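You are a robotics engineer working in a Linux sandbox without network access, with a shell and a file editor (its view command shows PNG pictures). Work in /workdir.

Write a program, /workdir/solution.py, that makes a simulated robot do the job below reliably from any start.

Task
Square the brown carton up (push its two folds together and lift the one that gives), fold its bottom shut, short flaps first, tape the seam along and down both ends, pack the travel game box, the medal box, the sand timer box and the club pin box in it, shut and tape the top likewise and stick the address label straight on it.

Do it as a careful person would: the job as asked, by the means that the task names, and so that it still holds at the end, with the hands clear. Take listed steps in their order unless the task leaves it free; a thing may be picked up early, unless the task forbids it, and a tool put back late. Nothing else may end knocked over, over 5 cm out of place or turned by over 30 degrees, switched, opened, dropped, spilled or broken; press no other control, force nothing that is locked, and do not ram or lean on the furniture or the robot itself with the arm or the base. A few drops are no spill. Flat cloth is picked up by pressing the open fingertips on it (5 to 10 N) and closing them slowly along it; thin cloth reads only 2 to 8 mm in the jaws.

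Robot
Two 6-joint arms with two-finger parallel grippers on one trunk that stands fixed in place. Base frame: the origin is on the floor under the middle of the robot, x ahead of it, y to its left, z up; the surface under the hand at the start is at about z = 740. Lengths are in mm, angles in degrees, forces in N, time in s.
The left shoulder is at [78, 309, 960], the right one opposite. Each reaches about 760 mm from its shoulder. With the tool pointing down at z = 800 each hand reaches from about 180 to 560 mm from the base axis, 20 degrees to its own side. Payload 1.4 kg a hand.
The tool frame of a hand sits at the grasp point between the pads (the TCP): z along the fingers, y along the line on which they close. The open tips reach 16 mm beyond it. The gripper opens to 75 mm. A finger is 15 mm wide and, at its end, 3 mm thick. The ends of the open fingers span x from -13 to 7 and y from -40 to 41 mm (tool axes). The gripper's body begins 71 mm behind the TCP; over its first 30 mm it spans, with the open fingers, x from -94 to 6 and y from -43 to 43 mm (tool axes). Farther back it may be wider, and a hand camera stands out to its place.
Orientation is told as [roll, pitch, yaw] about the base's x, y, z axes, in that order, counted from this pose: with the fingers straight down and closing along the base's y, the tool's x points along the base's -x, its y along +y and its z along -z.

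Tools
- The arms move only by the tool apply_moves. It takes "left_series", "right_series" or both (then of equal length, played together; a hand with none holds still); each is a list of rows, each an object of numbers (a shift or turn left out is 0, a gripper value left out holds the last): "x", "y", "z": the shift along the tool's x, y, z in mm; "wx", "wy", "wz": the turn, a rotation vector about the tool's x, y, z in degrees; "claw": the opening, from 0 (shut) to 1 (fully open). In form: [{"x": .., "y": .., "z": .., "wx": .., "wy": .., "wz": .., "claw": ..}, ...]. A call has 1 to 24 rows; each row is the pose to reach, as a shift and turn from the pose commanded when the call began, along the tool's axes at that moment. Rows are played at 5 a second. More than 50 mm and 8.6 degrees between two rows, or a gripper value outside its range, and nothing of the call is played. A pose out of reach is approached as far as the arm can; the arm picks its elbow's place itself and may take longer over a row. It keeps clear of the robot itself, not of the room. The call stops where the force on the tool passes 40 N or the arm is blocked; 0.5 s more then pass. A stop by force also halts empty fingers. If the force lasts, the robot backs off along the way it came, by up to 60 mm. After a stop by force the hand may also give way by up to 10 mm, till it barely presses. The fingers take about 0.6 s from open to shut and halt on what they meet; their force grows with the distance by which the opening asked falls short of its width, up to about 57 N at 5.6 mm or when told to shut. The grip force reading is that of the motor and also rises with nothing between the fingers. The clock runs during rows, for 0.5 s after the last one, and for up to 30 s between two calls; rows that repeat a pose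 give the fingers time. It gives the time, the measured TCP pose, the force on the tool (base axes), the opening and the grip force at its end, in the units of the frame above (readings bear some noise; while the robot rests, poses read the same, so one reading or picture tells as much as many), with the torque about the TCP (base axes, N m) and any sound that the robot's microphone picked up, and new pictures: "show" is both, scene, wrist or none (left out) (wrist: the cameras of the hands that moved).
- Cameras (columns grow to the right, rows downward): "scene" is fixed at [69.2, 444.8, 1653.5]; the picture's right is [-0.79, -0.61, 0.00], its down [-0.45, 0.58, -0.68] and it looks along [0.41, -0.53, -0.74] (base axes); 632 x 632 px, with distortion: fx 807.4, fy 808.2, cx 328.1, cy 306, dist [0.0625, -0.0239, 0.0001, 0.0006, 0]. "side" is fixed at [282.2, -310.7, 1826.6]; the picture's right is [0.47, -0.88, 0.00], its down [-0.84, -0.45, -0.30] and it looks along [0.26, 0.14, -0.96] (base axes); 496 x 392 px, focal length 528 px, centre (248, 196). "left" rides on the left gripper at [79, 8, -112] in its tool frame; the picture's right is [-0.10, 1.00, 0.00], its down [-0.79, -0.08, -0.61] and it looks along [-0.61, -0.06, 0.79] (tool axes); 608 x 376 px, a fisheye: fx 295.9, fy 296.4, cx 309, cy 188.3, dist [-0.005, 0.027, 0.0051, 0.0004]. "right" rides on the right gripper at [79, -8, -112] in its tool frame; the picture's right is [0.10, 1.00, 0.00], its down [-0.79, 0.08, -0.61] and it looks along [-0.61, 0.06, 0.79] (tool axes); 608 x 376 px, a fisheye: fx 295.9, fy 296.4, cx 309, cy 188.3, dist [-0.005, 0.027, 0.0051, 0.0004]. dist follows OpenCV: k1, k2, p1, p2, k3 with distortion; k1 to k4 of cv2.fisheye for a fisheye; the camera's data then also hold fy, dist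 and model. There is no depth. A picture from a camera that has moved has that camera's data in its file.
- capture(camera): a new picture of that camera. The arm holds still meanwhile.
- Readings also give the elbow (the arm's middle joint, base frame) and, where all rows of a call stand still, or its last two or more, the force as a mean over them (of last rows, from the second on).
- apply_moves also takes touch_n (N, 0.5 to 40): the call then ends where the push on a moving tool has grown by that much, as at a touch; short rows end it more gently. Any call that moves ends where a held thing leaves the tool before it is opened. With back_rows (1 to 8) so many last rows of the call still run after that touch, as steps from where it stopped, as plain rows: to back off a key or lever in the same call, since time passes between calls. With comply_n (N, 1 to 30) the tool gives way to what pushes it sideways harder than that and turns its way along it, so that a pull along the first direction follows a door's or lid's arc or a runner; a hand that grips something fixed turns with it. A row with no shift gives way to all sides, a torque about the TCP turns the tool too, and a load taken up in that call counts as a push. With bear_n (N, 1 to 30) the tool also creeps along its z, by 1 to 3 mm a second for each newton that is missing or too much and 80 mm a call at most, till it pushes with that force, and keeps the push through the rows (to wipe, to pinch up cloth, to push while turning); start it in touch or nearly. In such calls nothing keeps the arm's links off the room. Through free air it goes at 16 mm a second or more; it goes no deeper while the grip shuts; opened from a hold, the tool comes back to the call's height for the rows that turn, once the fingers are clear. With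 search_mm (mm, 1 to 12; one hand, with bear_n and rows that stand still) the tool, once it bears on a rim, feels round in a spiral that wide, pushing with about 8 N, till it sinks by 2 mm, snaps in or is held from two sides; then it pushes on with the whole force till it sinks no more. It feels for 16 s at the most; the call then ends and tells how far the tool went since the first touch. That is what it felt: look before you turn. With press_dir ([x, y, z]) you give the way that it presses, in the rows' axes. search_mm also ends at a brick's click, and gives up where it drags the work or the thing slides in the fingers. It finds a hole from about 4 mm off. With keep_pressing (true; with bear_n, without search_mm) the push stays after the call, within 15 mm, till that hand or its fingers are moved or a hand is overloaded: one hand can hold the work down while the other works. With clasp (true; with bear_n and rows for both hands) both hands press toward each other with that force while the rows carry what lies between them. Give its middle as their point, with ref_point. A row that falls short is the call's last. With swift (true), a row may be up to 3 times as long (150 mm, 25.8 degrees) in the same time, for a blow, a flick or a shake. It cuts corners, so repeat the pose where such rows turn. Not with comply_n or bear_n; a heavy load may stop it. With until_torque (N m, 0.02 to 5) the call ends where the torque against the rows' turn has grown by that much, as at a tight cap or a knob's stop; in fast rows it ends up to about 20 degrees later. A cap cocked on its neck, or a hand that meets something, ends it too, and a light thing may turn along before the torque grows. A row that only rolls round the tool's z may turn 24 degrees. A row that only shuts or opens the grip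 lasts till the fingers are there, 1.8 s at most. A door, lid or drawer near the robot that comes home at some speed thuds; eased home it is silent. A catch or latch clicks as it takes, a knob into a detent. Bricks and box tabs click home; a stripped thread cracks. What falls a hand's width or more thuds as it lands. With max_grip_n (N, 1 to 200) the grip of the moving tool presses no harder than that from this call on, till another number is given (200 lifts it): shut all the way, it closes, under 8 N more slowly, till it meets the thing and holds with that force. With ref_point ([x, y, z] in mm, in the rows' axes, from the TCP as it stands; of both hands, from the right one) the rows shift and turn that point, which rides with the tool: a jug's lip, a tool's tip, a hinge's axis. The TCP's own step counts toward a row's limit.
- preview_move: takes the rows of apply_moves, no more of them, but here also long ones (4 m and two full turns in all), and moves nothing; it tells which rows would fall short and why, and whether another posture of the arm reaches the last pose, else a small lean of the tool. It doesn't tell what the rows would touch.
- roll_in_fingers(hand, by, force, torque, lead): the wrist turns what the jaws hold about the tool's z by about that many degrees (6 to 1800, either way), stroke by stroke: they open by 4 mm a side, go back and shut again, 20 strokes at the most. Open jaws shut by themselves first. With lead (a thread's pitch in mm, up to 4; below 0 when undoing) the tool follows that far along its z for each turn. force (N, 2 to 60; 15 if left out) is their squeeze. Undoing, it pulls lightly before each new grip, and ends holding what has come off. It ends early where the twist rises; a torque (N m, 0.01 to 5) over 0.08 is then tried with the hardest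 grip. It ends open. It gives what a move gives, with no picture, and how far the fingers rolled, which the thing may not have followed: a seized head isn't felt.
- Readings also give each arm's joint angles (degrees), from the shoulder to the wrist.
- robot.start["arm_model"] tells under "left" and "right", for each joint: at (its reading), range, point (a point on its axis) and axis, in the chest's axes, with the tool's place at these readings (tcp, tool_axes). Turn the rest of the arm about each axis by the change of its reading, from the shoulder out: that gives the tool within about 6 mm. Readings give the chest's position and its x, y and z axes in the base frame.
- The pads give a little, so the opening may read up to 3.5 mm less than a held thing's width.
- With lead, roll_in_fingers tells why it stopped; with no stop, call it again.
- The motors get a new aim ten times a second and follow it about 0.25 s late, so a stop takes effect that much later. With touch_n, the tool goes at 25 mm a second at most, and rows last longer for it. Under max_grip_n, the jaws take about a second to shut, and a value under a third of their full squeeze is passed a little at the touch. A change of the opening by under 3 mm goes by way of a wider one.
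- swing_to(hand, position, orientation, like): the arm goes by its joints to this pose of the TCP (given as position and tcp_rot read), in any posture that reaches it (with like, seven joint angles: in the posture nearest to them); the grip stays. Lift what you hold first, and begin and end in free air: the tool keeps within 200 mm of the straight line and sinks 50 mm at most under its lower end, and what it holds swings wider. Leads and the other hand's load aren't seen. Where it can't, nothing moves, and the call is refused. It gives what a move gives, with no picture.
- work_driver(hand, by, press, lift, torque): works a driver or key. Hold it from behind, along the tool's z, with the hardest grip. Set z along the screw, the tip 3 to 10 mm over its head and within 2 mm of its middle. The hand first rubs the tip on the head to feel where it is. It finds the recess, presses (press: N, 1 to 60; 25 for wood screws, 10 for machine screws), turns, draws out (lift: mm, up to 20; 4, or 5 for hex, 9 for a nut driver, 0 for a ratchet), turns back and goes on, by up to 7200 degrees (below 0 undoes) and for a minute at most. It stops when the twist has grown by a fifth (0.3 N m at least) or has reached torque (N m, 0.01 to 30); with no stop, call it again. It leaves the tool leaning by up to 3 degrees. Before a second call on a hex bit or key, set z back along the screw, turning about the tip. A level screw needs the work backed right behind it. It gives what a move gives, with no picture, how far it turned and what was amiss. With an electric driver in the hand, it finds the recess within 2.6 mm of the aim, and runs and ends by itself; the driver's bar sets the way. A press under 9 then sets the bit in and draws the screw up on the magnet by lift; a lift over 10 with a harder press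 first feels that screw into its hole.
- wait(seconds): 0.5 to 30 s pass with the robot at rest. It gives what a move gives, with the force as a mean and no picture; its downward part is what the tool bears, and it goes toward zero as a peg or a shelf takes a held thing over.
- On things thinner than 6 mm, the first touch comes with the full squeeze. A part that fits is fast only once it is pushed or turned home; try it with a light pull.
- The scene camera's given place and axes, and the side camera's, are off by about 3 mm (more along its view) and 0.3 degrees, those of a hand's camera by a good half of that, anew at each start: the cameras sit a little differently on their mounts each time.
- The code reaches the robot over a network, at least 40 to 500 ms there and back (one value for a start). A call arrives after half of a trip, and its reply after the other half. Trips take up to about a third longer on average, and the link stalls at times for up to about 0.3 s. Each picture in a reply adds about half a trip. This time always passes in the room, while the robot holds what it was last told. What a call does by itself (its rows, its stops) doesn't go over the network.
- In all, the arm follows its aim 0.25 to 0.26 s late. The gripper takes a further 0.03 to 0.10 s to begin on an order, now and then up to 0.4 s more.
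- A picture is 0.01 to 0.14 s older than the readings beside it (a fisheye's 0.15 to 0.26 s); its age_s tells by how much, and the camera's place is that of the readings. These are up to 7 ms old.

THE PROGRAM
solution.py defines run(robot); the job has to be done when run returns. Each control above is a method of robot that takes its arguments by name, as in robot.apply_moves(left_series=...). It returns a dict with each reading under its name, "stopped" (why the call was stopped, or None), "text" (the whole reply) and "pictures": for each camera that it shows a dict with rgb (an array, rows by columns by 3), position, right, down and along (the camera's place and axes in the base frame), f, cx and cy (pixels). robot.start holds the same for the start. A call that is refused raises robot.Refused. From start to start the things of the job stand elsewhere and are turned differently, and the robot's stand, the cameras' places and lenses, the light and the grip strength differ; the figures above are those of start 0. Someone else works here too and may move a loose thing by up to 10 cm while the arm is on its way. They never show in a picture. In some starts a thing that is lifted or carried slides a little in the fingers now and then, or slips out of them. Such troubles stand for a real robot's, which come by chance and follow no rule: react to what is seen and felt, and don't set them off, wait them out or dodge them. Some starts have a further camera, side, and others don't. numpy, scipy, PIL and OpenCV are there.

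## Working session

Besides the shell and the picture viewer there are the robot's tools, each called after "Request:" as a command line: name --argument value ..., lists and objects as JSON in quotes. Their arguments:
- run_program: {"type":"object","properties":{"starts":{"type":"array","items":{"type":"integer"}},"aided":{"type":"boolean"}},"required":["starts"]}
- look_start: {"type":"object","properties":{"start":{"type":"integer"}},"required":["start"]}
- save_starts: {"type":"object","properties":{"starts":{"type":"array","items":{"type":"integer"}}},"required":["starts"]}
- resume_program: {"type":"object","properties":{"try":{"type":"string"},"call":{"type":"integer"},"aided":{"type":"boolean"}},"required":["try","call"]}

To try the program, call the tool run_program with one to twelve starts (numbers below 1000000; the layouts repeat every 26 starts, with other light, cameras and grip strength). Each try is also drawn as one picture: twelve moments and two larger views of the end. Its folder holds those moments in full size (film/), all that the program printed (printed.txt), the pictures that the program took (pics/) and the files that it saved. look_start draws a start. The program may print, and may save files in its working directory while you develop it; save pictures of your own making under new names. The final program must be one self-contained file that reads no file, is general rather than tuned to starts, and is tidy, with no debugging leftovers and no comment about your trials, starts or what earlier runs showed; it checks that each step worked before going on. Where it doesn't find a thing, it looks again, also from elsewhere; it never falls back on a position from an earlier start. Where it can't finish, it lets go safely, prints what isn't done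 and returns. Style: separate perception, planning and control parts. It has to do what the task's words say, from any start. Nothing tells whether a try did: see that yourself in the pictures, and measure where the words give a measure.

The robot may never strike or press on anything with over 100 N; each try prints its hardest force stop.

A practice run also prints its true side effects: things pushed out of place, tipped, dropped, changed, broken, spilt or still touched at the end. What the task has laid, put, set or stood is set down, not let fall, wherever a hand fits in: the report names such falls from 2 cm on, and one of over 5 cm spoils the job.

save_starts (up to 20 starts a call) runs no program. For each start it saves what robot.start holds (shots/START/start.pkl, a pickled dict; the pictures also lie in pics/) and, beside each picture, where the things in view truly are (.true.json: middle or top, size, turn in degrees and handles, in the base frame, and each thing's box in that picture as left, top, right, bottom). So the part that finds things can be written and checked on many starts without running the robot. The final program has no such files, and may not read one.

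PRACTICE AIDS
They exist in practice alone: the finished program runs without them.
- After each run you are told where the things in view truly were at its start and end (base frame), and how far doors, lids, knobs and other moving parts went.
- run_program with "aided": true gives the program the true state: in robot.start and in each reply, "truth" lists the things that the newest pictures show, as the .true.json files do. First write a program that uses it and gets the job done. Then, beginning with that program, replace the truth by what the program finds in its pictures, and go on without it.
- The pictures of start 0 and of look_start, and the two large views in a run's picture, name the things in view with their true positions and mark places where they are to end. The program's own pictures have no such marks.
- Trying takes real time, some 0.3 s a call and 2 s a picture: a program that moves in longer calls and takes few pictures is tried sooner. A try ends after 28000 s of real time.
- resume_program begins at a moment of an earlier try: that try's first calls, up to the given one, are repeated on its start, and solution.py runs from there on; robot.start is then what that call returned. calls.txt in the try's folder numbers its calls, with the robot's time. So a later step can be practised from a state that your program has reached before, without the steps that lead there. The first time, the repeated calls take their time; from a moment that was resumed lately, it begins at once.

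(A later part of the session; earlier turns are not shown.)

View /workdir/view/a.jpg

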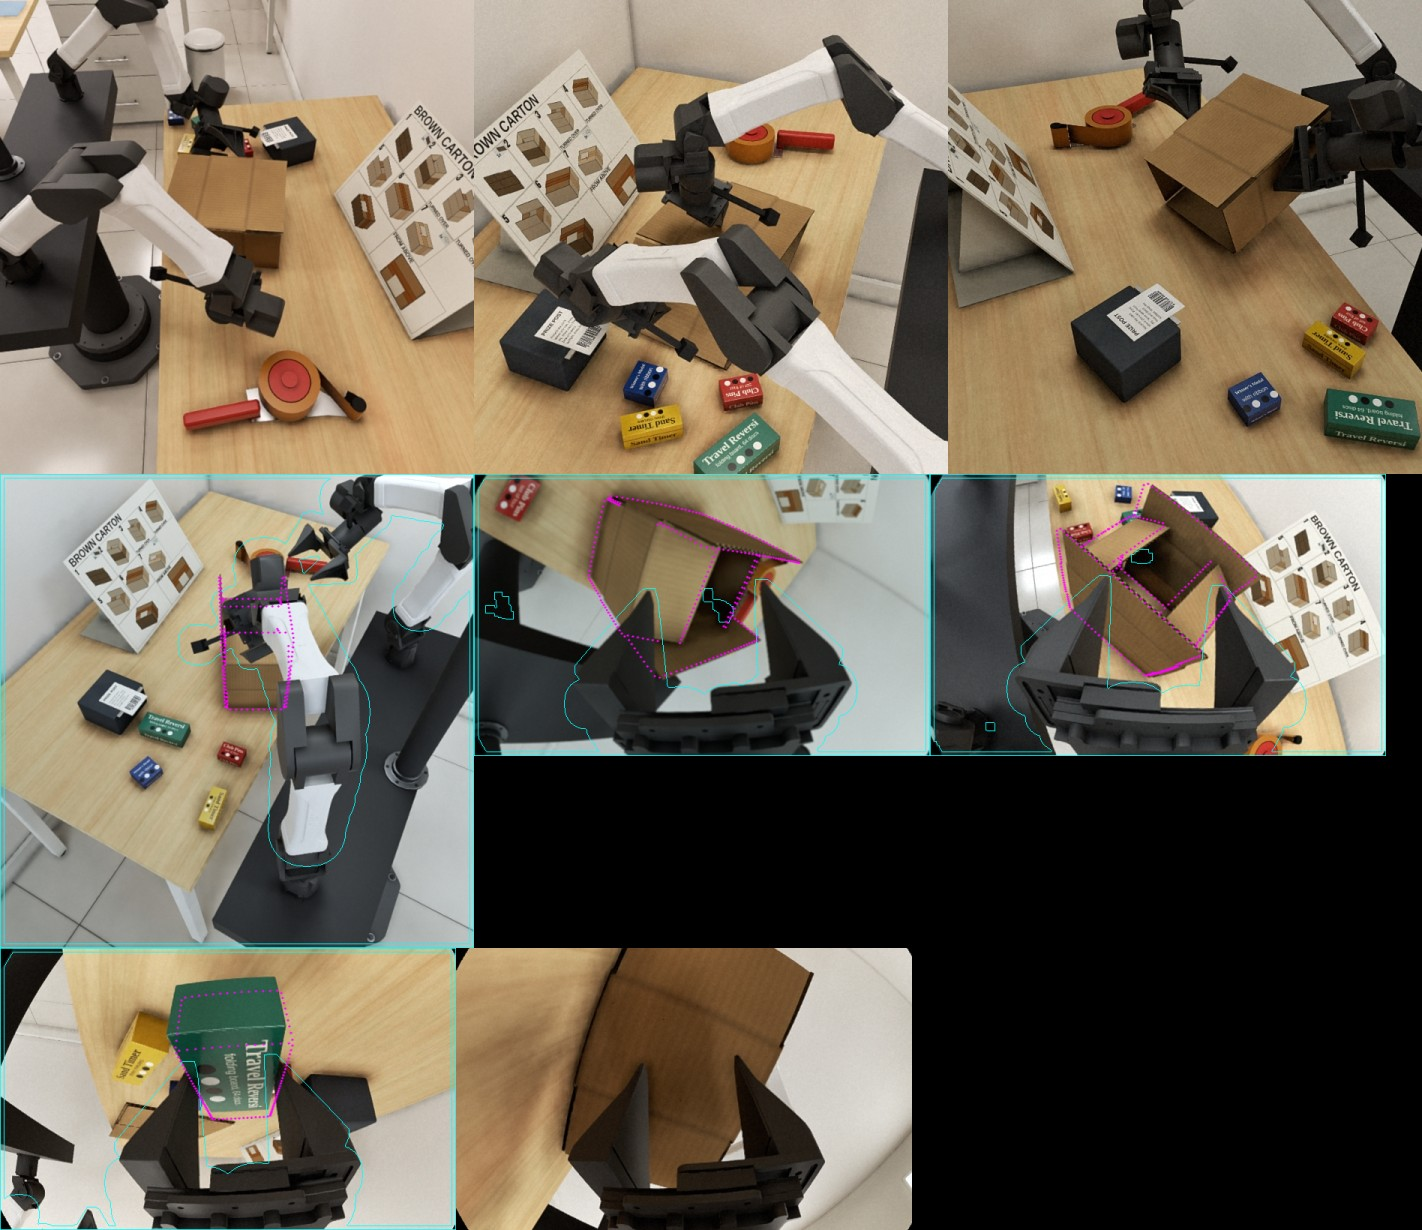

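```bash
cd /workdir; wc -l p/*.py; cat b.sh; cat p/a_geometry.py
```

```text
   294 p/a_geometry.py
   190 p/b_things.py
   577 p/c_perception.py
    62 p/d_planning.py
   320 p/e_strokes.py
   238 p/f_placing.py
   182 p/m_control.py
   179 p/x_job.py
   331 p/y_steps.py
    67 p/z_dev.py
  2440 total
#!/bin/bash
# b.sh [resume-run call] ; env STOP, V, P (patch file)
cd /workdir
{ cat p/[a-y]_*.py | sed 's/^\( *\)#D /\1/'; echo "RESUME = $( [ -n "$1" ] && echo "('$1', $2)" || echo None )"; echo "STOP = ${STOP:-None}"; echo "VERBOSE = ${V:-1}"; cat p/z_dev.py; [ -n "$P" ] && cat $P; } > solution.py
python3 -c "import ast;ast.parse(open('/workdir/solution.py').read())" && echo built
"""Set up a flat carton, tape its bottom, pack four boxes, tape its top and label it.

Lengths are in mm, angles in degrees, forces in N. Poses are 4 x 4 matrices in the base frame.
The file has five parts: models, perception, planning, control and the job itself.
"""
import itertools
import math
from collections import namedtuple

import cv2
import numpy as np
from scipy.linalg import block_diag
from scipy.spatial.distance import cdist
from scipy.spatial.transform import Rotation


class Trouble(Exception):
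    """A step could not be planned or did not work."""


# =============================================================================
# MODELS: geometry
# =============================================================================
X, Y, Z = np.eye(3)
FINGERS_DOWN = np.diag([-1.0, 1.0, -1.0])


def vec(*values):
    return np.array(values, float)


def sin(degrees):
    return np.sin(np.radians(degrees))


def cos(degrees):
    return np.cos(np.radians(degrees))


def norm(v):
    return np.linalg.norm(v, axis=-1)


def unit(v):
    return np.asarray(v, float) / (norm(v)[..., None] + 1e-12)


def wrap(degrees, period=360.0):
    return (degrees + period / 2) % period - period / 2


def heading(v):
    return math.degrees(math.atan2(v[1], v[0]))


def level(degrees):
    """The level direction with this heading."""
    return np.stack([cos(degrees), sin(degrees), 0 * cos(degrees)], -1)


def mix(u, v, degrees):
    """The direction u, turned by this angle toward v."""
    return cos(degrees)[..., None] * u + sin(degrees)[..., None] * v


def rotation(vector):
    return cv2.Rodrigues(np.radians(np.asarray(vector, float)))[0]


def rotation_vector(R):
    return Rotation.from_matrix(R[..., :3, :3]).as_rotvec(degrees=True)


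def angle_between(A, B):
    """The angle between two orientations (or stacks of them)."""
    trace = (A[..., :3, :3] * B[..., :3, :3]).sum((-1, -2))
    return np.degrees(np.arccos(np.clip((trace - 1) / 2, -1, 1)))


def axes(z, x=None, y=None):
    """The orientation with this z axis and with its x (or y) axis near the given one."""
    z = unit(z)
    x = np.cross(y, z) if x is None else np.asarray(x, float)
    x = unit(x - (x * z).sum(-1, keepdims=True) * z)
    return np.stack(np.broadcast_arrays(x, np.cross(z, x), z), -1)


def pose(p=(0, 0, 0), R=np.eye(3)):
    T = np.zeros(np.broadcast_shapes(np.shape(p)[:-1], R.shape[:-2]) + (4, 4))
    T[..., :3, :3], T[..., :3, 3], T[..., 3, 3] = R, p, 1
    return T


def on_table(x, y, z, yaw):
    return pose([x, y, z], rotation(yaw * Z))


def inv(T):
    return pose(-T[:3, :3].T @ T[:3, 3], T[:3, :3].T)


def apply(T, points):
    """Points carried by a pose; a stack of poses gives a stack of point sets."""
    points = np.asarray(points, float)
    moved = np.atleast_2d(points) @ np.swapaxes(T[..., :3, :3], -1, -2) + T[..., None, :3, 3]
    return moved[..., 0, :] if points.ndim == 1 else moved


def shifted(T, shift):
    return pose(T[..., :3, 3] + shift, T[..., :3, :3])


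def blend(A, B, share):
    R = A[:3, :3] @ rotation(share * rotation_vector(A[:3, :3].T @ B[:3, :3]))
    return pose((1 - share) * A[:3, 3] + share * B[:3, 3], R)


def distance(A, B):
    return norm(A[..., :3, 3] - B[..., :3, 3])


def grid(*ranges):
    """All combinations of the given values, one array for each range."""
    return [a.ravel().astype(float) for a in np.meshgrid(*ranges, indexing="ij")]


Box = namedtuple("Box", "T half round", defaults=[False])       # a round box is a cylinder about its z


def rod(a, b, radius, step):
    """Balls (x, y, z, radius) along a line."""
    count = math.ceil(norm(np.subtract(b, a)) / step) + 1
    return np.column_stack([np.linspace(a, b, count), np.full(count, radius)])


def placed(T, balls):
    centres = apply(T, balls[:, :3])
    return np.concatenate([centres, np.broadcast_to(balls[:, 3:], centres.shape[:-1] + (1,))], -1)


def room_to_boxes(balls, boxes, far=80.0):
    """For each set of balls, its least distance to the boxes, up to far."""
    room = np.full(balls.shape[:-2], far)
    centres, radii = balls[..., :3].astype(np.float32), balls[..., 3].astype(np.float32)
    flat = centres.reshape(-1, 3)
    low, high = flat.min(0) - far - radii.max(), flat.max(0) + far + radii.max()
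    for T, half, _ in boxes:
        extent = np.abs(T[:3, :3]) @ half
        if np.any(T[:3, 3] - extent > high) or np.any(T[:3, 3] + extent < low):
            continue
        R = T[:3, :3].astype(np.float32)
        a, b, c = np.abs(R.T @ flat.T - np.float32(T[:3, 3] @ R)[:, None]) - np.float32(half)[:, None]
        outside = np.sqrt(np.maximum(a, 0) ** 2 + np.maximum(b, 0) ** 2 + np.maximum(c, 0) ** 2)
        signed = outside + np.minimum(np.maximum(np.maximum(a, b), c), 0)
        room = np.minimum(room, (signed.reshape(radii.shape) - radii).min(-1))
    return room


def room_to_balls(balls, others, far=80.0):
    """For each set of balls, its least distance to some other balls, up to far."""
    flat = balls.reshape(-1, 4)
    reach = far + flat[:, 3].max() + others[:, 3:]
    near = others[np.all((others[:, :3] > flat[:, :3].min(0) - reach) & (others[:, :3] < flat[:, :3].max(0) + reach), 1)]
    if not len(near):
        return np.full(balls.shape[:-2], far)
    gaps = (cdist(flat[:, :3], near[:, :3]) - near[:, 3]).min(1) - flat[:, 3]
    return np.minimum(far, gaps.reshape(balls.shape[:-1]).min(-1))


# =============================================================================
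# MODELS: the robot
# =============================================================================
HANDS = ("left", "right")
OTHER = {"left": "right", "right": "left"}
SIDE = {"left": 1.0, "right": -1.0}
ARM_BASE = {hand: vec(60, 300 * side, 960) for hand, side in SIDE.items()}
SHOULDER_OUT, UPPER_ARM, WRIST_LINK, CROOK = 20.0, 264.0, 74.0, 60.0
FOREARM, FOREARM_BEND = math.hypot(245, CROOK), math.degrees(math.atan2(CROOK, 245))
WRIST_IN_TOOL = vec(-44, 0, -166.3)
JOINT_LOW, JOINT_HIGH = vec(-148, -88, 18, -88, 2, -118), vec(173, 118, 175, 88, 178, 118)
FULL_OPENING = 75.0
TIP = vec(-1.5, 0, 17)                                          # the end of the shut fingers
TABLE = 740.0
TRUNK = Box(pose([0, 0, 858]), vec(140, 410, 46))
TABLE_TOP = Box(pose([0, 0, TABLE - 200]), vec(2000, 2000, 200))


def joint_angles(hand, T):
    """The joint angles for tool poses; NaN out of reach."""
    R, z = T[..., :3, :3], T[..., :3, 2]
    wrist = T[..., :3, 3] + R @ WRIST_IN_TOOL - ARM_BASE[hand]
    azimuth = np.degrees(np.arctan2(wrist[..., 1], wrist[..., 0]))
    out = level(azimuth)
    aside = np.degrees(np.arcsin(np.clip((z * level(azimuth + 90)).sum(-1), -1, 1)))
    pitch = np.degrees(np.arctan2(z[..., 2], (z * out).sum(-1)))
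    ahead = norm(wrist[..., :2]) - SHOULDER_OUT - WRIST_LINK * cos(pitch)
    above = wrist[..., 2] - WRIST_LINK * sin(pitch)
    cosine = (ahead ** 2 + above ** 2 - UPPER_ARM ** 2 - FOREARM ** 2) / (2 * UPPER_ARM * FOREARM)
    bend = np.degrees(np.arccos(np.where(np.abs(cosine) <= 1, cosine, np.nan)))
    upper = np.degrees(np.arctan2(above, ahead) + np.arctan2(FOREARM * sin(bend), UPPER_ARM + FOREARM * cosine))
    unrolled = mix(out, Z, pitch - 90)
    roll = np.degrees(np.arctan2((R[..., 0] * np.cross(z, unrolled)).sum(-1), (R[..., 0] * unrolled).sum(-1)))
    side = SIDE[hand]
    return np.stack([-side * azimuth, 90 - upper, bend + FOREARM_BEND, wrap(upper - bend - FOREARM_BEND - pitch),
                     90 + side * aside, -side * roll], -1)


def joint_margin(q):
    """Degrees left to the nearest joint limit; negative out of reach."""
    return np.nan_to_num(np.minimum(q - JOINT_LOW, JOINT_HIGH - q).min(-1), nan=-90.0)


class Posture:
    """An arm at some joint angles (or at a stack of them)."""

    def __init__(self, hand, q):
        self.side = SIDE[hand]
        out, self.normal = level(-self.side * q[..., 0]), level(90 - self.side * q[..., 0])
        upper = 90 - q[..., 1]
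        fore = upper - q[..., 2]
        pitch = fore - q[..., 3]
        self.base = ARM_BASE[hand] + 0 * out
        self.shoulder = self.base + SHOULDER_OUT * out
        self.elbow = self.shoulder + UPPER_ARM * mix(out, Z, upper)
        self.crook = self.elbow + CROOK * mix(out, Z, fore + 90)
        self.hinge = self.elbow + FOREARM * mix(out, Z, fore + FOREARM_BEND)
        self.link, self.over = mix(out, Z, pitch), mix(out, Z, pitch + 90)
        self.wrist = self.hinge + WRIST_LINK * self.link
        z = mix(self.link, self.normal, self.side * (q[..., 4] - 90))
        R = axes(z, x=mix(-self.over, np.cross(self.over, z), -self.side * q[..., 5]))
        self.tool = pose(self.wrist - R @ WRIST_IN_TOOL, R)

    def joint_lines(self):
        """A point on each joint's axis, and that axis."""
        points = [self.base, self.shoulder, self.elbow, self.hinge, self.wrist, self.wrist]
        lines = [-self.side * Z + 0 * self.base, self.normal, self.normal, self.normal, self.side * self.over,
                 -self.side * self.tool[..., :3, 2]]
        return np.stack(points, -2), np.stack(lines, -2)

    def levers(self, point):
        """How far a point of the tool moves for each radian of each joint."""
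        points, lines = self.joint_lines()
        return np.cross(lines, apply(self.tool, point)[..., None, :] - points)

    def balls(self):
        rods = [(0.75 * self.shoulder + 0.25 * self.elbow, self.elbow, 42, 5), (self.crook, self.hinge, 38, 8),
                (self.wrist + 40 * self.over, self.wrist + 75 * self.over, 34, 2),
                (self.hinge, self.hinge + 50 * self.over + 40 * self.link, 36, 3)]
        return np.stack([np.concatenate([a + (b - a) * share, np.full_like(a[..., :1], radius)], -1)
                         for a, b, radius, count in rods for share in np.linspace(0, 1, count)], -2)


# A finger that closes toward -y, in slices: z, least x, greatest x, thickness.
FINGER_SLICES = [(17, -7, 4, 3), (8, -14, 4.5, 5.5), (0, -20, 5, 8), (-12, -31, 5.5, 11.5), (-25, -42, 6, 15),
                 (-35, -56, 7, 18), (-45, -70, 7.5, 21), (-54, -94, 8, 24)]
FINGER = np.vstack([rod((x0, y, z), (x1, y, z), 0, 21) for z, x0, x1, thick in FINGER_SLICES for y in (0, thick)])
RAIL = rod((-86, 0, -68), (0, 0, -68), 8, 22)
PALM = np.vstack([rod((x, -33, -76), (x, 33, -76), 12, 22) for x in (-83, -56, -30, -3)]
                 + [rod((-44, 0, -112), (-44, 0, -185), 30, 25), rod((-10, 0, -120), (65, 0, -120), 7, 15)])
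MIRROR = vec(1, -1, 1, 1)


def finger_points(opening):
    finger = FINGER + [0, opening / 2, 0, 0]
    return finger, finger * MIRROR


def palm_balls(hand, opening):
    rail = RAIL + [0, max(35.0, opening / 2 + 16), 0, 0]
    return np.vstack([rail, rail * MIRROR, PALM, [[85, 8 * SIDE[hand], -117, 17]]])


def hand_balls(hand, opening):
    """The hand's shape in its tool frame."""
    return np.vstack([*finger_points(opening), palm_balls(hand, opening)])


def whole_arm(hand, q, shape):
    """The balls of an arm with this shape at its end."""
    posture = Posture(hand, q)
    return np.concatenate([placed(posture.tool, shape), posture.balls()], -2)


def room_of(hand, q, shape, boxes, other_arm=()):
    """For each row of joint angles, the least distance of the arm from boxes, from itself and from the other arm."""
    balls = whole_arm(hand, q, shape)
    end, upper_arm = balls[:, :len(shape)][:, shape[:, 3] > 0], balls[:, len(shape):len(shape) + 5]
    gaps = norm(end[:, :, None, :3] - upper_arm[:, None, :, :3]) - end[:, :, None, 3] - upper_arm[:, None, :, 3]
    room = np.minimum(gaps.min((1, 2)) - 6, room_to_balls(end, rod(ARM_BASE[hand] - 60 * Z, ARM_BASE[hand] + 20 * Z, 66, 20)))
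    if len(other_arm):
        room = np.minimum(room, room_to_balls(balls, other_arm) - 8)
    return np.minimum(room, room_to_boxes(balls, boxes))
```

```bash
cd /workdir; cat p/b_things.py p/d_planning.py
```

```text
# =============================================================================
# MODELS: the things of the job
# =============================================================================
RIGID = ("x", "y", "z", "rx", "ry", "rz")


class Thing:
    """A pose, and the angles of whatever bends."""

    WEIGHT, MASS_CENTRE = 0.6, np.zeros(3)
    SPREAD = {"x": 15.0, "y": 15.0, "rz": 8.0}                  # what may differ from a good guess, and by how much

    def __init__(self, T, angles=None):
        self.T, self.angles = T, angles or {}

    def changed(self, **fields):
        twin = object.__new__(type(self))
        twin.__dict__.update(self.__dict__, **fields)
        return twin

    def bent(self, angles):
        return self.changed(angles={**self.angles, **angles})

    def nudged(self, steps):
        """The thing after small steps along or about its own axes (RIGID) and of its angles."""
        motion = [steps.get(key, 0.0) for key in RIGID]
        thing = self.bent({key: self.angles[key] + step for key, step in steps.items() if key not in RIGID})
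        thing.T = self.T @ pose(motion[:3], rotation(motion[3:]))
        return thing

    @property
    def centre(self):
        return self.T[:3, 3]

    @property
    def yaw(self):
        return heading(self.T[:3, 0])

    def parts(self):
        """Its boxes in its own frame."""
        raise NotImplementedError

    def boxes(self):
        return [box._replace(T=self.T @ box.T) for box in self.parts()]

    def obstacles(self):
        return self.boxes()


# The carton's inner length and width, its board, and the length of its flaps.
LENGTH, WIDTH, BOARD, FLAP = 220.0, 150.0, 3.5, 75.0
WALLS = ("near", "right", "far", "left")
SHORT, LONG = ("left", "right"), ("far", "near")
HALF_WALL = {"near": 50.5, "far": 50.5, "left": 47.0, "right": 47.0}
UPPER, LOWER = 1, -1
HALF_LENGTH = LENGTH / 2 + BOARD


class Carton(Thing):
    """Its frame is level when it rests, in the middle of the tube, with x along the long walls to the right.

    Standing, the tube's axis is z and the flaps (wall, UPPER) are on top. Lying, the "near" wall is on the
    table and the UPPER flaps point along y. "skew" is the angle between a long and a short wall.
    """

    def __init__(self, x, y, yaw):
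        super().__init__(on_table(x, y, 0, yaw), {"skew": 2.0, **{(w, e): 0.0 for w in WALLS for e in (UPPER, LOWER)}})
        self.lying = True
        self.T = self.resting().T

    def panels(self):
        """Walls and flaps by name, as boxes in the carton's frame; a panel's z points inward."""
        across = WIDTH / 2 * level(self.angles["skew"])
        corners = [LENGTH / 2 * a * X + b * across for a, b in ((-1, -1), (1, -1), (1, 1), (-1, 1))]
        tube = pose(R=np.column_stack([X, Z, Y]) if self.lying else np.eye(3))
        panels = {}
        for wall, a, b in zip(WALLS, corners, corners[1:] + corners[:1]):
            along, half, height = tube[:3, :3] @ unit(b - a), norm(b - a) / 2, HALF_WALL[wall]
            inward = tube[:3, :3] @ vec(a[1] - b[1], b[0] - a[0], 0) / (2 * half)
            middle, up = tube[:3, :3] @ (a + b) / 2, tube[:3, 2]
            panels[wall] = Box(pose(middle - inward * BOARD / 2, np.column_stack([along, up, inward])),
                               vec(half, height, BOARD / 2))
            for end in (UPPER, LOWER):
                c, s = cos(self.angles[wall, end]), sin(self.angles[wall, end])
                out, face = c * end * up + s * inward, c * inward - s * end * up
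                panels[wall, end] = Box(pose(middle + end * height * up + out * FLAP / 2 - face * BOARD / 2,
                                             np.column_stack([along, out, face])), vec(half - 2.5, FLAP / 2, BOARD / 2))
        return panels

    def parts(self):
        return list(self.panels().values())

    def resting(self):
        """The carton level on the table, with its middle where it is."""
        depth = max(np.abs(box.T[2, :3]) @ box.half - box.T[2, 3] for box in self.parts())
        return self.changed(T=on_table(*self.centre[:2], TABLE + depth, self.yaw))

    def at(self, x, y, yaw):
        return self.changed(T=on_table(x, y, self.centre[2], yaw))

    def skewed(self, skew):
        """The lying carton at another skew, with its lowest wall where it is."""
        slide = WIDTH / 2 * (cos(skew) - cos(self.angles["skew"]))
        return self.nudged({"x": slide}).bent({"skew": skew}).resting()

    def rolled(self):
        """The carton after a quarter turn about its length, with its near side going up."""
        if self.lying:
            flaps = {(wall, -end): self.angles[wall, end] for wall in WALLS for end in (UPPER, LOWER)}
            return self.changed(lying=False).bent(flaps).resting()
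        opposite = {"near": "far", "far": "near", "left": "left", "right": "right"}
        flaps = {(opposite[wall], end): self.angles[wall, end] for wall in WALLS for end in (UPPER, LOWER)}
        return self.changed(lying=True).bent({**flaps, "skew": 180 - self.angles["skew"]}).resting()

    def folded(self, walls, angle, end=UPPER):
        return self.bent({(wall, end): angle for wall in walls})

    def flap_point(self, wall, angle, radius):
        """A point on the outside of an upper flap at this angle, the way out along the flap, and the way into it."""
        T = self.T @ self.folded([wall], angle).panels()[wall, UPPER].T
        return apply(T, [0, radius - FLAP / 2, -BOARD / 2]), T[:3, 1], T[:3, 2]

    @property
    def lid(self):
        """The height of the standing carton when it is shut."""
        return self.centre[2] + HALF_WALL["near"] + BOARD


class Item(Thing):
    """One of the boxes to pack; x runs along its longer level side."""

    SIZES = {"travel game box": (115, 52, 34), "medal box": (56, 50, 26), "sand timer box": (85, 34, 34),
             "club pin box": (60, 40, 24)}

    def __init__(self, name, T, size=None):
        super().__init__(T)
        self.name, self.size = name, vec(*(size or self.SIZES[name]))

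    def parts(self):
        return [Box(pose(), self.size / 2)]


class Gun(Thing):
    """The tape gun. It lies on its side with x toward the roller and the tape's way out on its -y side."""

    ROLLER, ROLLER_RADIUS = vec(141, -50, 0), 12.5
    HEIGHT, HANDLE_WIDTH, WEIGHT, MASS_CENTRE = 29.0, 22.0, 4.2, vec(20, 0, 0)
    ROLL, HANDLE = vec(37, 7, 0), vec(-86, -17, 0)
    BALLS = np.vstack([rod((-140, -17, 0), (-20, -17, 0), 20, 20), rod((60, -30, 0), (115, -35, 0), 28, 20),
                       [[*(vec(37, 7, 0) + 30 * level(a)), 29] for a in range(0, 360, 45)],
                       rod((141, -50, -18), (141, -50, 18), 12.5, 18)])

    def parts(self):
        return [Box(pose(self.HANDLE), vec(64, 11, 16)), Box(pose(self.ROLL), vec(55, 55, 24), True),
                Box(pose(self.ROLL + 24 * Z), vec(37, 37, 1), True), Box(pose(self.ROLLER), vec(12.5, 12.5, 26), True)]

    def obstacles(self):
        return self.boxes() + [Box(self.T @ pose([95, -30, 0]), vec(50, 28, 29))]


class Label(Thing):
    """The address label; x runs along its length, away from its free end."""

    HALF, HEIGHT, SPREAD = vec(48, 32, 0.2), 75.0, {**Thing.SPREAD, "z": 1.5}

    def parts(self):
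        return [Box(pose(), self.HALF)]

    def feeder(self):
        """The feeder that the label lies on."""
        return Box(self.T @ pose([35, 0, -self.HEIGHT / 2 - 0.5]), vec(59, 60, self.HEIGHT / 2))

    def obstacles(self):
        return [self.feeder()]


CELL = 5.0
MAP_X, MAP_Y = np.arange(150, 900, CELL), np.arange(-850, 500, CELL)


class Table(namedtuple("Table", "edge bare walls")):
    """The x of the front edge, a map of the top (true where nothing unknown is), and boxes round what stands there."""

    def holds(self, points):
        """Whether the table is bare under each set of points."""
        i = np.clip((points[..., 0] - MAP_X[0]) / CELL, 0, len(MAP_X) - 1).astype(int)
        j = np.clip((points[..., 1] - MAP_Y[0]) / CELL, 0, len(MAP_Y) - 1).astype(int)
        return (self.bare[i, j] & (points[..., 0] > self.edge)).all(-1)


# =============================================================================
# PLANNING: ways through free air
# =============================================================================
class Aim(namedtuple("Aim", "T force point", defaults=[np.zeros(3), TIP])):
    """A true pose of the tool, and the force that it is to put on the world at a point of its own."""

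    def toward(self, other, share):
        return Aim(blend(self.T, other.T, share), self.force + share * (other.force - self.force),
                   self.point + share * (other.point - self.point))

    def pressing(self, force):
        return self._replace(force=np.asarray(force, float))

    def off(self, shift):
        """This aim shifted, with no force."""
        return Aim(shifted(self.T, shift), point=self.point)


JOINT_WEIGHT = vec(7, 7, 5, 4, 3, 1.7)                          # about the mm that a degree of each joint moves


def route(hand, start, goal, shape, boxes, other_arm, wanted=22.0):
    """Joint angles from start to goal whose straight connections keep clear of the boxes and the other arm."""
    def room(q):
        return room_of(hand, q, shape, boxes, other_arm)

    def length(step):
        return norm(step * JOINT_WEIGHT)

    ends = np.array([start, goal])
    room_at_ends = room(ends)

    def free(a, b):
        q = np.linspace(a, b, int(length(b - a) / 20) + 2)
        needed = np.minimum(wanted, (room_at_ends - 1 + 0.1 * length(q[:, None] - ends)).min(1))
        return all(np.all(room(q[k::4]) >= needed[k::4]) for k in range(min(4, len(q))))

    def straightened(path):
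        path = [q for a, b in zip(path, path[1:]) for q in np.linspace(a, b, 3, endpoint=False)] + [goal]
        short, k = [start], 0
        while k < len(path) - 1:
            k = next((j for j in range(len(path) - 1, k + 1, -1) if free(path[k], path[j])), k + 1)
            short.append(path[k])
        return short

    if free(start, goal):
        return [start, goal]
    random = np.random.default_rng(0)
    trees = [[start]], [[goal]]
    for i in range(3000):
        mine, theirs = trees[i % 2], trees[1 - i % 2]
        q = mine[random.integers(len(mine))][-1] + random.normal(size=6) * random.choice([12, 30, 60, 110]) / JOINT_WEIGHT
        if joint_margin(q) < 3:
            continue
        stem, other = (min(tree, key=lambda branch: length(branch[-1] - q)) for tree in (mine, theirs))
        if free(stem[-1], q):
            mine.append(stem + [q])
            if free(q, other[-1]):
                return straightened(straightened((stem + [q] + other[::-1])[::1 if i % 2 == 0 else -1]))
    raise Trouble(f"the {hand} arm finds no free way")
```

```bash
cd /workdir; sed -n 1,300p p/c_perception.py
```

```text
# =============================================================================
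# PERCEPTION: pictures
# =============================================================================
# Colours by u = log(red / green), v = log(blue / green) and the brightest channel.
COLOURS = {
    "green": lambda u, v, bright: (u < -0.22) & (v < 0.1) & (bright > 25),
    "blue": lambda u, v, bright: (v > 0.18) & (u < 0) & (bright > 25),
    "red": lambda u, v, bright: (u > 0.55) & (u > 0.35 - 0.75 * v) & (bright > 35),
    "yellow": lambda u, v, bright: (v < -0.68) & (u < 0.08 - 0.23 * v) & (bright > 50),
    "orange": lambda u, v, bright: (v < -0.66) & (u > 0.08 - 0.23 * v) & (u < 0.35 - 0.75 * v) & (bright > 60),
    "brown": lambda u, v, bright: (v < -0.17) & (v > -1.0) & (u > 0.03) & (u < 0.65) & (bright > 25),
    "white": lambda u, v, bright: (np.abs(u) < 0.16) & (np.abs(v) < 0.2) & (bright > 130),
    "black": lambda u, v, bright: (np.abs(u) < 0.3) & (np.abs(v) < 0.4) & (bright < 85),
}
ITEM_COLOURS = {"travel game box": "green", "medal box": "blue", "sand timer box": "yellow", "club pin box": "red"}
DIRECTIONS = 8


class Calibration:
    """The errors of the cameras and the arms as far as they are known, and how firmly they are known.

    Each camera is off its mount by a shift and a turn. Each joint is off its reading by an angle that varies slowly
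    with that reading.
    """

    PARTS = {"left": slice(0, 24), "right": slice(24, 48), "scene": slice(48, 54), "side": slice(54, 60)}
    MIDDLE, JOINT_SPREAD = vec(0, 0, 100, 40, 90, 0), vec(1, 1, 1, 2, 2, 3)
    HAND_SPREAD = vec(1.5, 1.5, 3, 0.17, 0.17, 0.17, *JOINT_SPREAD, *[0.55] * 12)
    FIXED_SPREAD = vec(3, 3, 5, 0.3, 0.3, 0.3)

    def __init__(self):
        self.firmness = np.diag(np.concatenate([self.HAND_SPREAD] * 2 + [self.FIXED_SPREAD] * 2) ** -2)
        self.errors = np.zeros(len(self.firmness))
        self.accepted = self.errors.copy(), self.firmness

    def of(self, camera):
        return self.errors[self.PARTS[camera]]

    def basis(self, q):
        return np.hstack([np.eye(6), np.diag(sin(q - self.MIDDLE)), np.diag(1 - cos(q - self.MIDDLE))])

    def joints(self, hand, q):
        """How far the joints of an arm are off these readings."""
        return self.basis(q) @ self.of(hand)[6:]

    def accept(self):
        self.accepted = self.errors.copy(), self.firmness

    def revert(self):
        self.errors, self.firmness = self.accepted[0].copy(), self.accepted[1]

    def touched(self, hand, q, point, height):
        """Learn from a point of the tool that is known to be at this height."""
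        posture, slope = Posture(hand, q + self.joints(hand, q)), 0 * self.errors
        slope[self.PARTS[hand]][6:] = np.radians(posture.levers(point)[:, 2]) @ self.basis(q)
        self.firmness = self.firmness + 2 * np.outer(slope, slope)
        self.errors += np.linalg.solve(self.firmness, 2 * slope * (height - apply(posture.tool, point)[2]))
        self.accept()


class View:
    """One picture, with its camera and the robot's state when it was taken."""

    def __init__(self, camera, picture, joints, shapes, calibration):
        self.camera, self.joints, self.shapes, self.calibration = camera, joints, shapes, calibration
        self.rgb = np.asarray(picture["rgb"])
        self.size = vec(self.rgb.shape[1], self.rgb.shape[0])
        self.focal, self.centre = vec(picture["f"], picture.get("fy", picture["f"])), vec(picture["cx"], picture["cy"])
        self.dist = np.asarray(picture.get("dist", np.zeros(5)), float)
        self.fisheye = picture.get("model") == "fisheye"
        self.mount = pose(picture["position"], axes(picture["along"], x=picture["right"]))
        if camera in HANDS:
            self.mount = inv(Posture(camera, joints[camera]).tool) @ self.mount
        self.own_error = np.zeros(6)
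        self.log = cv2.GaussianBlur(np.log(self.rgb.astype(np.float32) + 20), (0, 0), 1.0)
        self.masks, self.edge_maps = {}, None
        self.update()

    def posture(self, hand, offsets=0.0):
        return Posture(hand, self.joints[hand] + self.calibration.joints(hand, self.joints[hand]) + offsets)

    def camera_pose(self, offsets=0.0):
        error = self.calibration.of(self.camera)[:6] + self.own_error
        T = self.mount @ pose(error[:3], rotation(error[3:]))
        return self.posture(self.camera, offsets).tool @ T if self.camera in HANDS else T

    def reset(self, own_error=np.zeros(6)):
        self.own_error = own_error
        self.update(remask=False)

    def update(self, remask=True):
        """Follow a change of the calibration."""
        self.T = self.camera_pose()
        self.eye = self.T[:3, 3]
        if remask:
            self.blind = self.robot_mask()

    def project(self, points, T=None):
        """The pixels of points; far outside the picture for what lies behind the camera."""
        T = self.T if T is None else T
        x, y, z = np.moveaxis((points - T[..., None, :3, 3]) @ T[..., :3, :3], -1, 0)
        k = self.dist
        if self.fisheye:
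            r = np.hypot(x, y) + 1e-9
            angle = np.arctan2(r, z)
            a2 = np.minimum(angle * angle, 2.0)
            scale = angle * (1 + a2 * (k[0] + a2 * (k[1] + a2 * (k[2] + a2 * k[3])))) / r
            u, v = x * scale, y * scale
        else:
            x, y = x / np.maximum(z, 1.0), y / np.maximum(z, 1.0)
            r2 = np.minimum(x * x + y * y, 1.0)
            scale = 1 + r2 * (k[0] + r2 * (k[1] + r2 * k[4]))
            u = x * scale + 2 * k[2] * x * y + k[3] * (r2 + 2 * x * x)
            v = y * scale + 2 * k[3] * x * y + k[2] * (r2 + 2 * y * y)
        return np.stack([u, v], -1) * self.focal + self.centre - 0.5

    def pixels_per_mm(self, points):
        return self.focal[0] / norm(points - self.eye)

    def robot_mask(self):
        """Where the robot hides the room, and the picture's rim."""
        mask = np.zeros(self.rgb.shape[:2], np.uint8)
        for hand in HANDS:
            posture, (opening, held) = self.posture(hand), self.shapes[hand]
            for finger in finger_points(opening):
                pixels = self.project(apply(posture.tool, finger[:, :3]))
                if np.all(np.abs(pixels - self.centre) < 1.2 * self.size):
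                    cv2.fillConvexPoly(mask, cv2.convexHull(pixels.astype(np.int32)), 1)
            balls = np.vstack([placed(posture.tool, np.vstack([palm_balls(hand, opening), held])), posture.balls()])
            balls = balls[(balls[:, :3] - self.eye) @ self.T[:3, 2] > balls[:, 3]]
            radii = (balls[:, 3] + (2 if hand == self.camera else 10)) * self.pixels_per_mm(balls[:, :3])
            for pixel, radius in zip(self.project(balls[:, :3]), radii):
                cv2.circle(mask, (int(pixel[0]), int(pixel[1])), int(1.1 * radius), 1, -1)
        if self.fisheye:
            mask[cv2.erode(np.uint8(self.rgb.max(2) < 12), np.ones((7, 7), np.uint8)) > 0] = 1
        mask[[0, -1]] = mask[:, [0, -1]] = 1
        return cv2.dilate(mask, np.ones((11, 11), np.uint8)) > 0

    def lookup(self, pixels):
        """Rows and columns of pixels, and which of them show the room."""
        index = np.clip(pixels + 0.5, 0, self.size - 1).astype(np.int32)
        rows, columns = index[..., 1], index[..., 0]
        return rows, columns, ~self.blind[rows, columns]

    def coloured(self, colour):
        if colour not in self.masks:
            smooth = cv2.GaussianBlur(self.rgb, (0, 0), 1.0).astype(np.float32)
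            red, green, blue = np.moveaxis(np.log(smooth + 5), -1, 0)
            mask = np.uint8(COLOURS[colour](red - green, blue - green, smooth.max(2)))
            self.masks[colour] = cv2.morphologyEx(mask, cv2.MORPH_CLOSE, np.ones((7, 7), np.uint8)) > 0
        return self.masks[colour]

    def edge_distances(self):
        """For each direction, how far each pixel is from an edge that runs that way."""
        if self.edge_maps is None:
            dx, dy = (cv2.Sobel(self.log, cv2.CV_32F, a, b) * 125 for a, b in ((1, 0), (0, 1)))
            edges = cv2.Canny(dx.astype(np.int16), dy.astype(np.int16), 18, 32, L2gradient=True) > 0
            across = np.degrees(np.arctan2(2 * (dx * dy).sum(2), (dx * dx - dy * dy).sum(2))) / 2
            self.edge_maps = np.stack([
                np.uint8(np.minimum(250, cv2.distanceTransform(
                    np.uint8(~edges | (np.abs(wrap(across - 180 * k / DIRECTIONS, 180)) > 22)), cv2.DIST_L2, 3) * 4))
                for k in range(DIRECTIONS)])
        return self.edge_maps

    def normals(self, points, directions):
        """In the picture, the unit normals of edges through these points."""
        run = unit(self.project(points + directions) - self.project(points))
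        return np.stack([run[:, 1], -run[:, 0]], -1)

    def edge_score(self, pixels, normals, slack):
        """How well edges expected at these pixels (a set or a stack of sets) are borne out, within slack pixels."""
        rows, columns, seen = self.lookup(pixels)
        kind = np.round(np.arctan2(normals[:, 1], normals[:, 0]) / math.pi * DIRECTIONS).astype(int) % DIRECTIONS
        miss = self.edge_distances()[kind, rows, columns] / (4 * slack)
        return (seen * (np.maximum(0, 1 - miss * miss) - 0.25)).sum(-1)

    def colour_score(self, pixels, colour):
        rows, columns, seen = self.lookup(pixels)
        return (seen * (self.coloured(colour)[rows, columns] - 0.5)).sum(-1)

    def nearest_edges(self, pixels, normals, radius):
        """How far along its normal the best edge lies from each pixel; NaN where there is none."""
        steps = np.arange(-radius - 1.5, radius + 1.6, 0.5)
        line = pixels[:, None] + normals[:, None] * steps[:, None]
        sideways = normals[:, None, ::-1] * [1, -1]
        profile = sum(cv2.remap(self.log, np.float32(line + aside * sideways), None, cv2.INTER_LINEAR,
                                borderMode=cv2.BORDER_REPLICATE) for aside in (-1.5, 0, 1.5)) / 3
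        strength = norm(profile[:, 4:] - profile[:, :-4])
        before, here, after = strength[:, :-2], strength[:, 1:-1], strength[:, 2:]
        steps = steps[3:-3]
        peaks = (here >= before) & (here > after) & (here > 0.055) & self.lookup(line[:, 3:-3])[2]
        merit = peaks * np.minimum(here, 0.2) * np.exp(-(steps / radius) ** 2)
        best = np.arange(len(pixels)), merit.argmax(1)
        fraction = (before - after)[best] / np.minimum((before - 2 * here + after)[best], -1e-6)
        return np.where(merit[best] > 0, steps[best[1]] + 0.25 * fraction, np.nan)


# =============================================================================
# PERCEPTION: matching shapes to pictures
# =============================================================================
def box_outline(box, eye, step):
    """Points and directions, in a box's frame, along the edges that show from the eye."""
    eye, half = apply(inv(box.T), eye), box.half
    points, directions = [np.zeros((0, 3))], [np.zeros((0, 3))]
    if box.round:
        radial = level(np.arange(0, 360, math.degrees(step / half[0])))
        for end in (-1, 1):
            shown = radial[(radial @ eye > half[0]) | (end * eye[2] > half[2])]
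            if end * eye[2] > 0 or half[2] > 4:
                points.append(shown * half[0] + end * half[2] * Z)
                directions.append(np.cross(Z, shown))
        return np.vstack(points), np.vstack(directions)
    for k, sign_i, sign_j in itertools.product(range(3), (-1, 1), (-1, 1)):
        i, j, count = (k + 1) % 3, (k + 2) % 3, int(2 * half[k] / step)
        faces = int(sign_i * eye[i] > half[i]) + int(sign_j * eye[j] > half[j])
        if count > 1 and (faces == 1 or (faces == 2 and min(half[i], half[j]) > 4)):
            line = np.tile(half, (count, 1))
            line[:, k] *= (2 * np.arange(count) + 1) / count - 1
            line[:, [i, j]] *= sign_i, sign_j
            points.append(line)
            directions.append(np.tile(np.eye(3)[k], (count, 1)))
    return np.vstack(points), np.vstack(directions)


def hidden(boxes, eye, points):
    """Which points some box hides from the eye."""
    frames = np.array([box.T for box in boxes])
    halves = np.array([box.half * ([0.8, 0.8, 1] if box.round else 1) - 0.15 for box in boxes])[:, None]
    start = (eye - frames[:, None, :3, 3]) @ frames[:, :3, :3]
    way = (points - eye) @ frames[:, :3, :3] + 1e-9
    a, b = (-halves - start) / way, (halves - start) / way
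    enter, leave = np.minimum(a, b).max(2), np.maximum(a, b).min(2)
    return np.any((enter < leave) & (enter < 0.999) & (leave > 0), 0)


Outline = namedtuple("Outline", "points directions parts")


def outline(thing, view, screens=(), pitch=7.0):
    """The visible edges of a thing, sampled about every pitch pixels. Screens are boxes that may hide them."""
    boxes = thing.boxes()
    edges = [box_outline(box, view.eye, np.clip(pitch / view.pixels_per_mm(box.T[:3, 3]), 3, 2 * pitch)) for box in boxes]
    points = np.vstack([apply(box.T, p) for box, (p, _) in zip(boxes, edges)])
    directions = np.vstack([d @ box.T[:3, :3].T for box, (_, d) in zip(boxes, edges)])
    parts = np.concatenate([np.full(len(p), i) for i, (p, _) in enumerate(edges)])
    shown = ~hidden([*boxes, *screens], view.eye, points)
    for i, box in enumerate(boxes):
        if not box.round:
            shown &= (parts == i) | np.any(np.abs(apply(inv(box.T), points)) > box.half + 0.3, 1)
    return Outline(points[shown], directions[shown], parts[shown])


def paint(thing):
    """Points on a thing, by the colour that they should have."""
    def patch(half, z=0.0, count=5):
        x, y = grid(*[np.linspace(-h, h, count) for h in half])
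        return np.column_stack([x, y, z + 0 * x])

    if isinstance(thing, Item):
        spots = {ITEM_COLOURS[thing.name]: patch(thing.size[:2] / 2 - 4, thing.size[2] / 2 - 2)}
    elif isinstance(thing, Gun):
        ring = Gun.ROLL + 24 * Z + 46 * level(np.arange(0, 360, 20))
        spots = {"orange": ring, "red": np.vstack([Gun.HANDLE + patch((55, 4), 12), Gun.ROLL + patch((18, 18), 25, 3)])}
    elif isinstance(thing, Label):
        beside = [[x, y, -1] for x in range(0, 90, 15) for y in (-46, 46)] + [[70, y, -1] for y in range(-30, 31, 12)]
        spots = {"white": patch(Label.HALF[:2] - 4), "black": np.array(beside, float)}
    else:
        spots = {"brown": np.vstack([apply(box.T, patch(0.7 * box.half[:2], count=2)) for box in thing.parts()])}
    return {colour: apply(thing.T, points) for colour, points in spots.items()}


def scores(thing, views, shifts, slack, screens=()):
    """How well the views bear the thing out at each of these shifts, within slack mm."""
    total = np.zeros(len(shifts))
    spots = paint(thing)
    for view in views:
        points, directions, _ = outline(thing, view, screens, pitch=10.0)
        total += view.edge_score(view.project(points + shifts[:, None]), view.normals(points, directions),
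                                 1.5 + slack * view.pixels_per_mm(points))
        total += sum(view.colour_score(view.project(p + shifts[:, None]), colour) for colour, p in spots.items())
    return total


def sweep(thing, views, reach, step, turns, screens=()):
    """The thing where it matches best, shifted by up to reach and turned by one of the turns; and its score."""
    x, y = grid(*[np.arange(-reach, reach + 0.1, step)] * 2)
    shifts = np.column_stack([x, y, 0 * x])[np.hypot(x, y) <= reach + step / 2]
    options = [thing.nudged({"rz": turn}) for turn in turns]
    table = np.array([scores(option, views, shifts, step, screens) for option in options])
    i, j = np.unravel_index(table.argmax(), table.shape)
    return options[i].changed(T=shifted(options[i].T, shifts[j])), table[i, j]


def best_of(options, views, slack, screens=()):
    return max(options, key=lambda option: scores(option, views, np.zeros((1, 3)), slack, screens)[0])


def edge_equations(thing, keys, view, radius, screens):
    """Misses of a thing's edges in a view, and their slopes for the thing's keys and the camera's errors."""
    points, directions, parts = outline(thing, view, screens)
```

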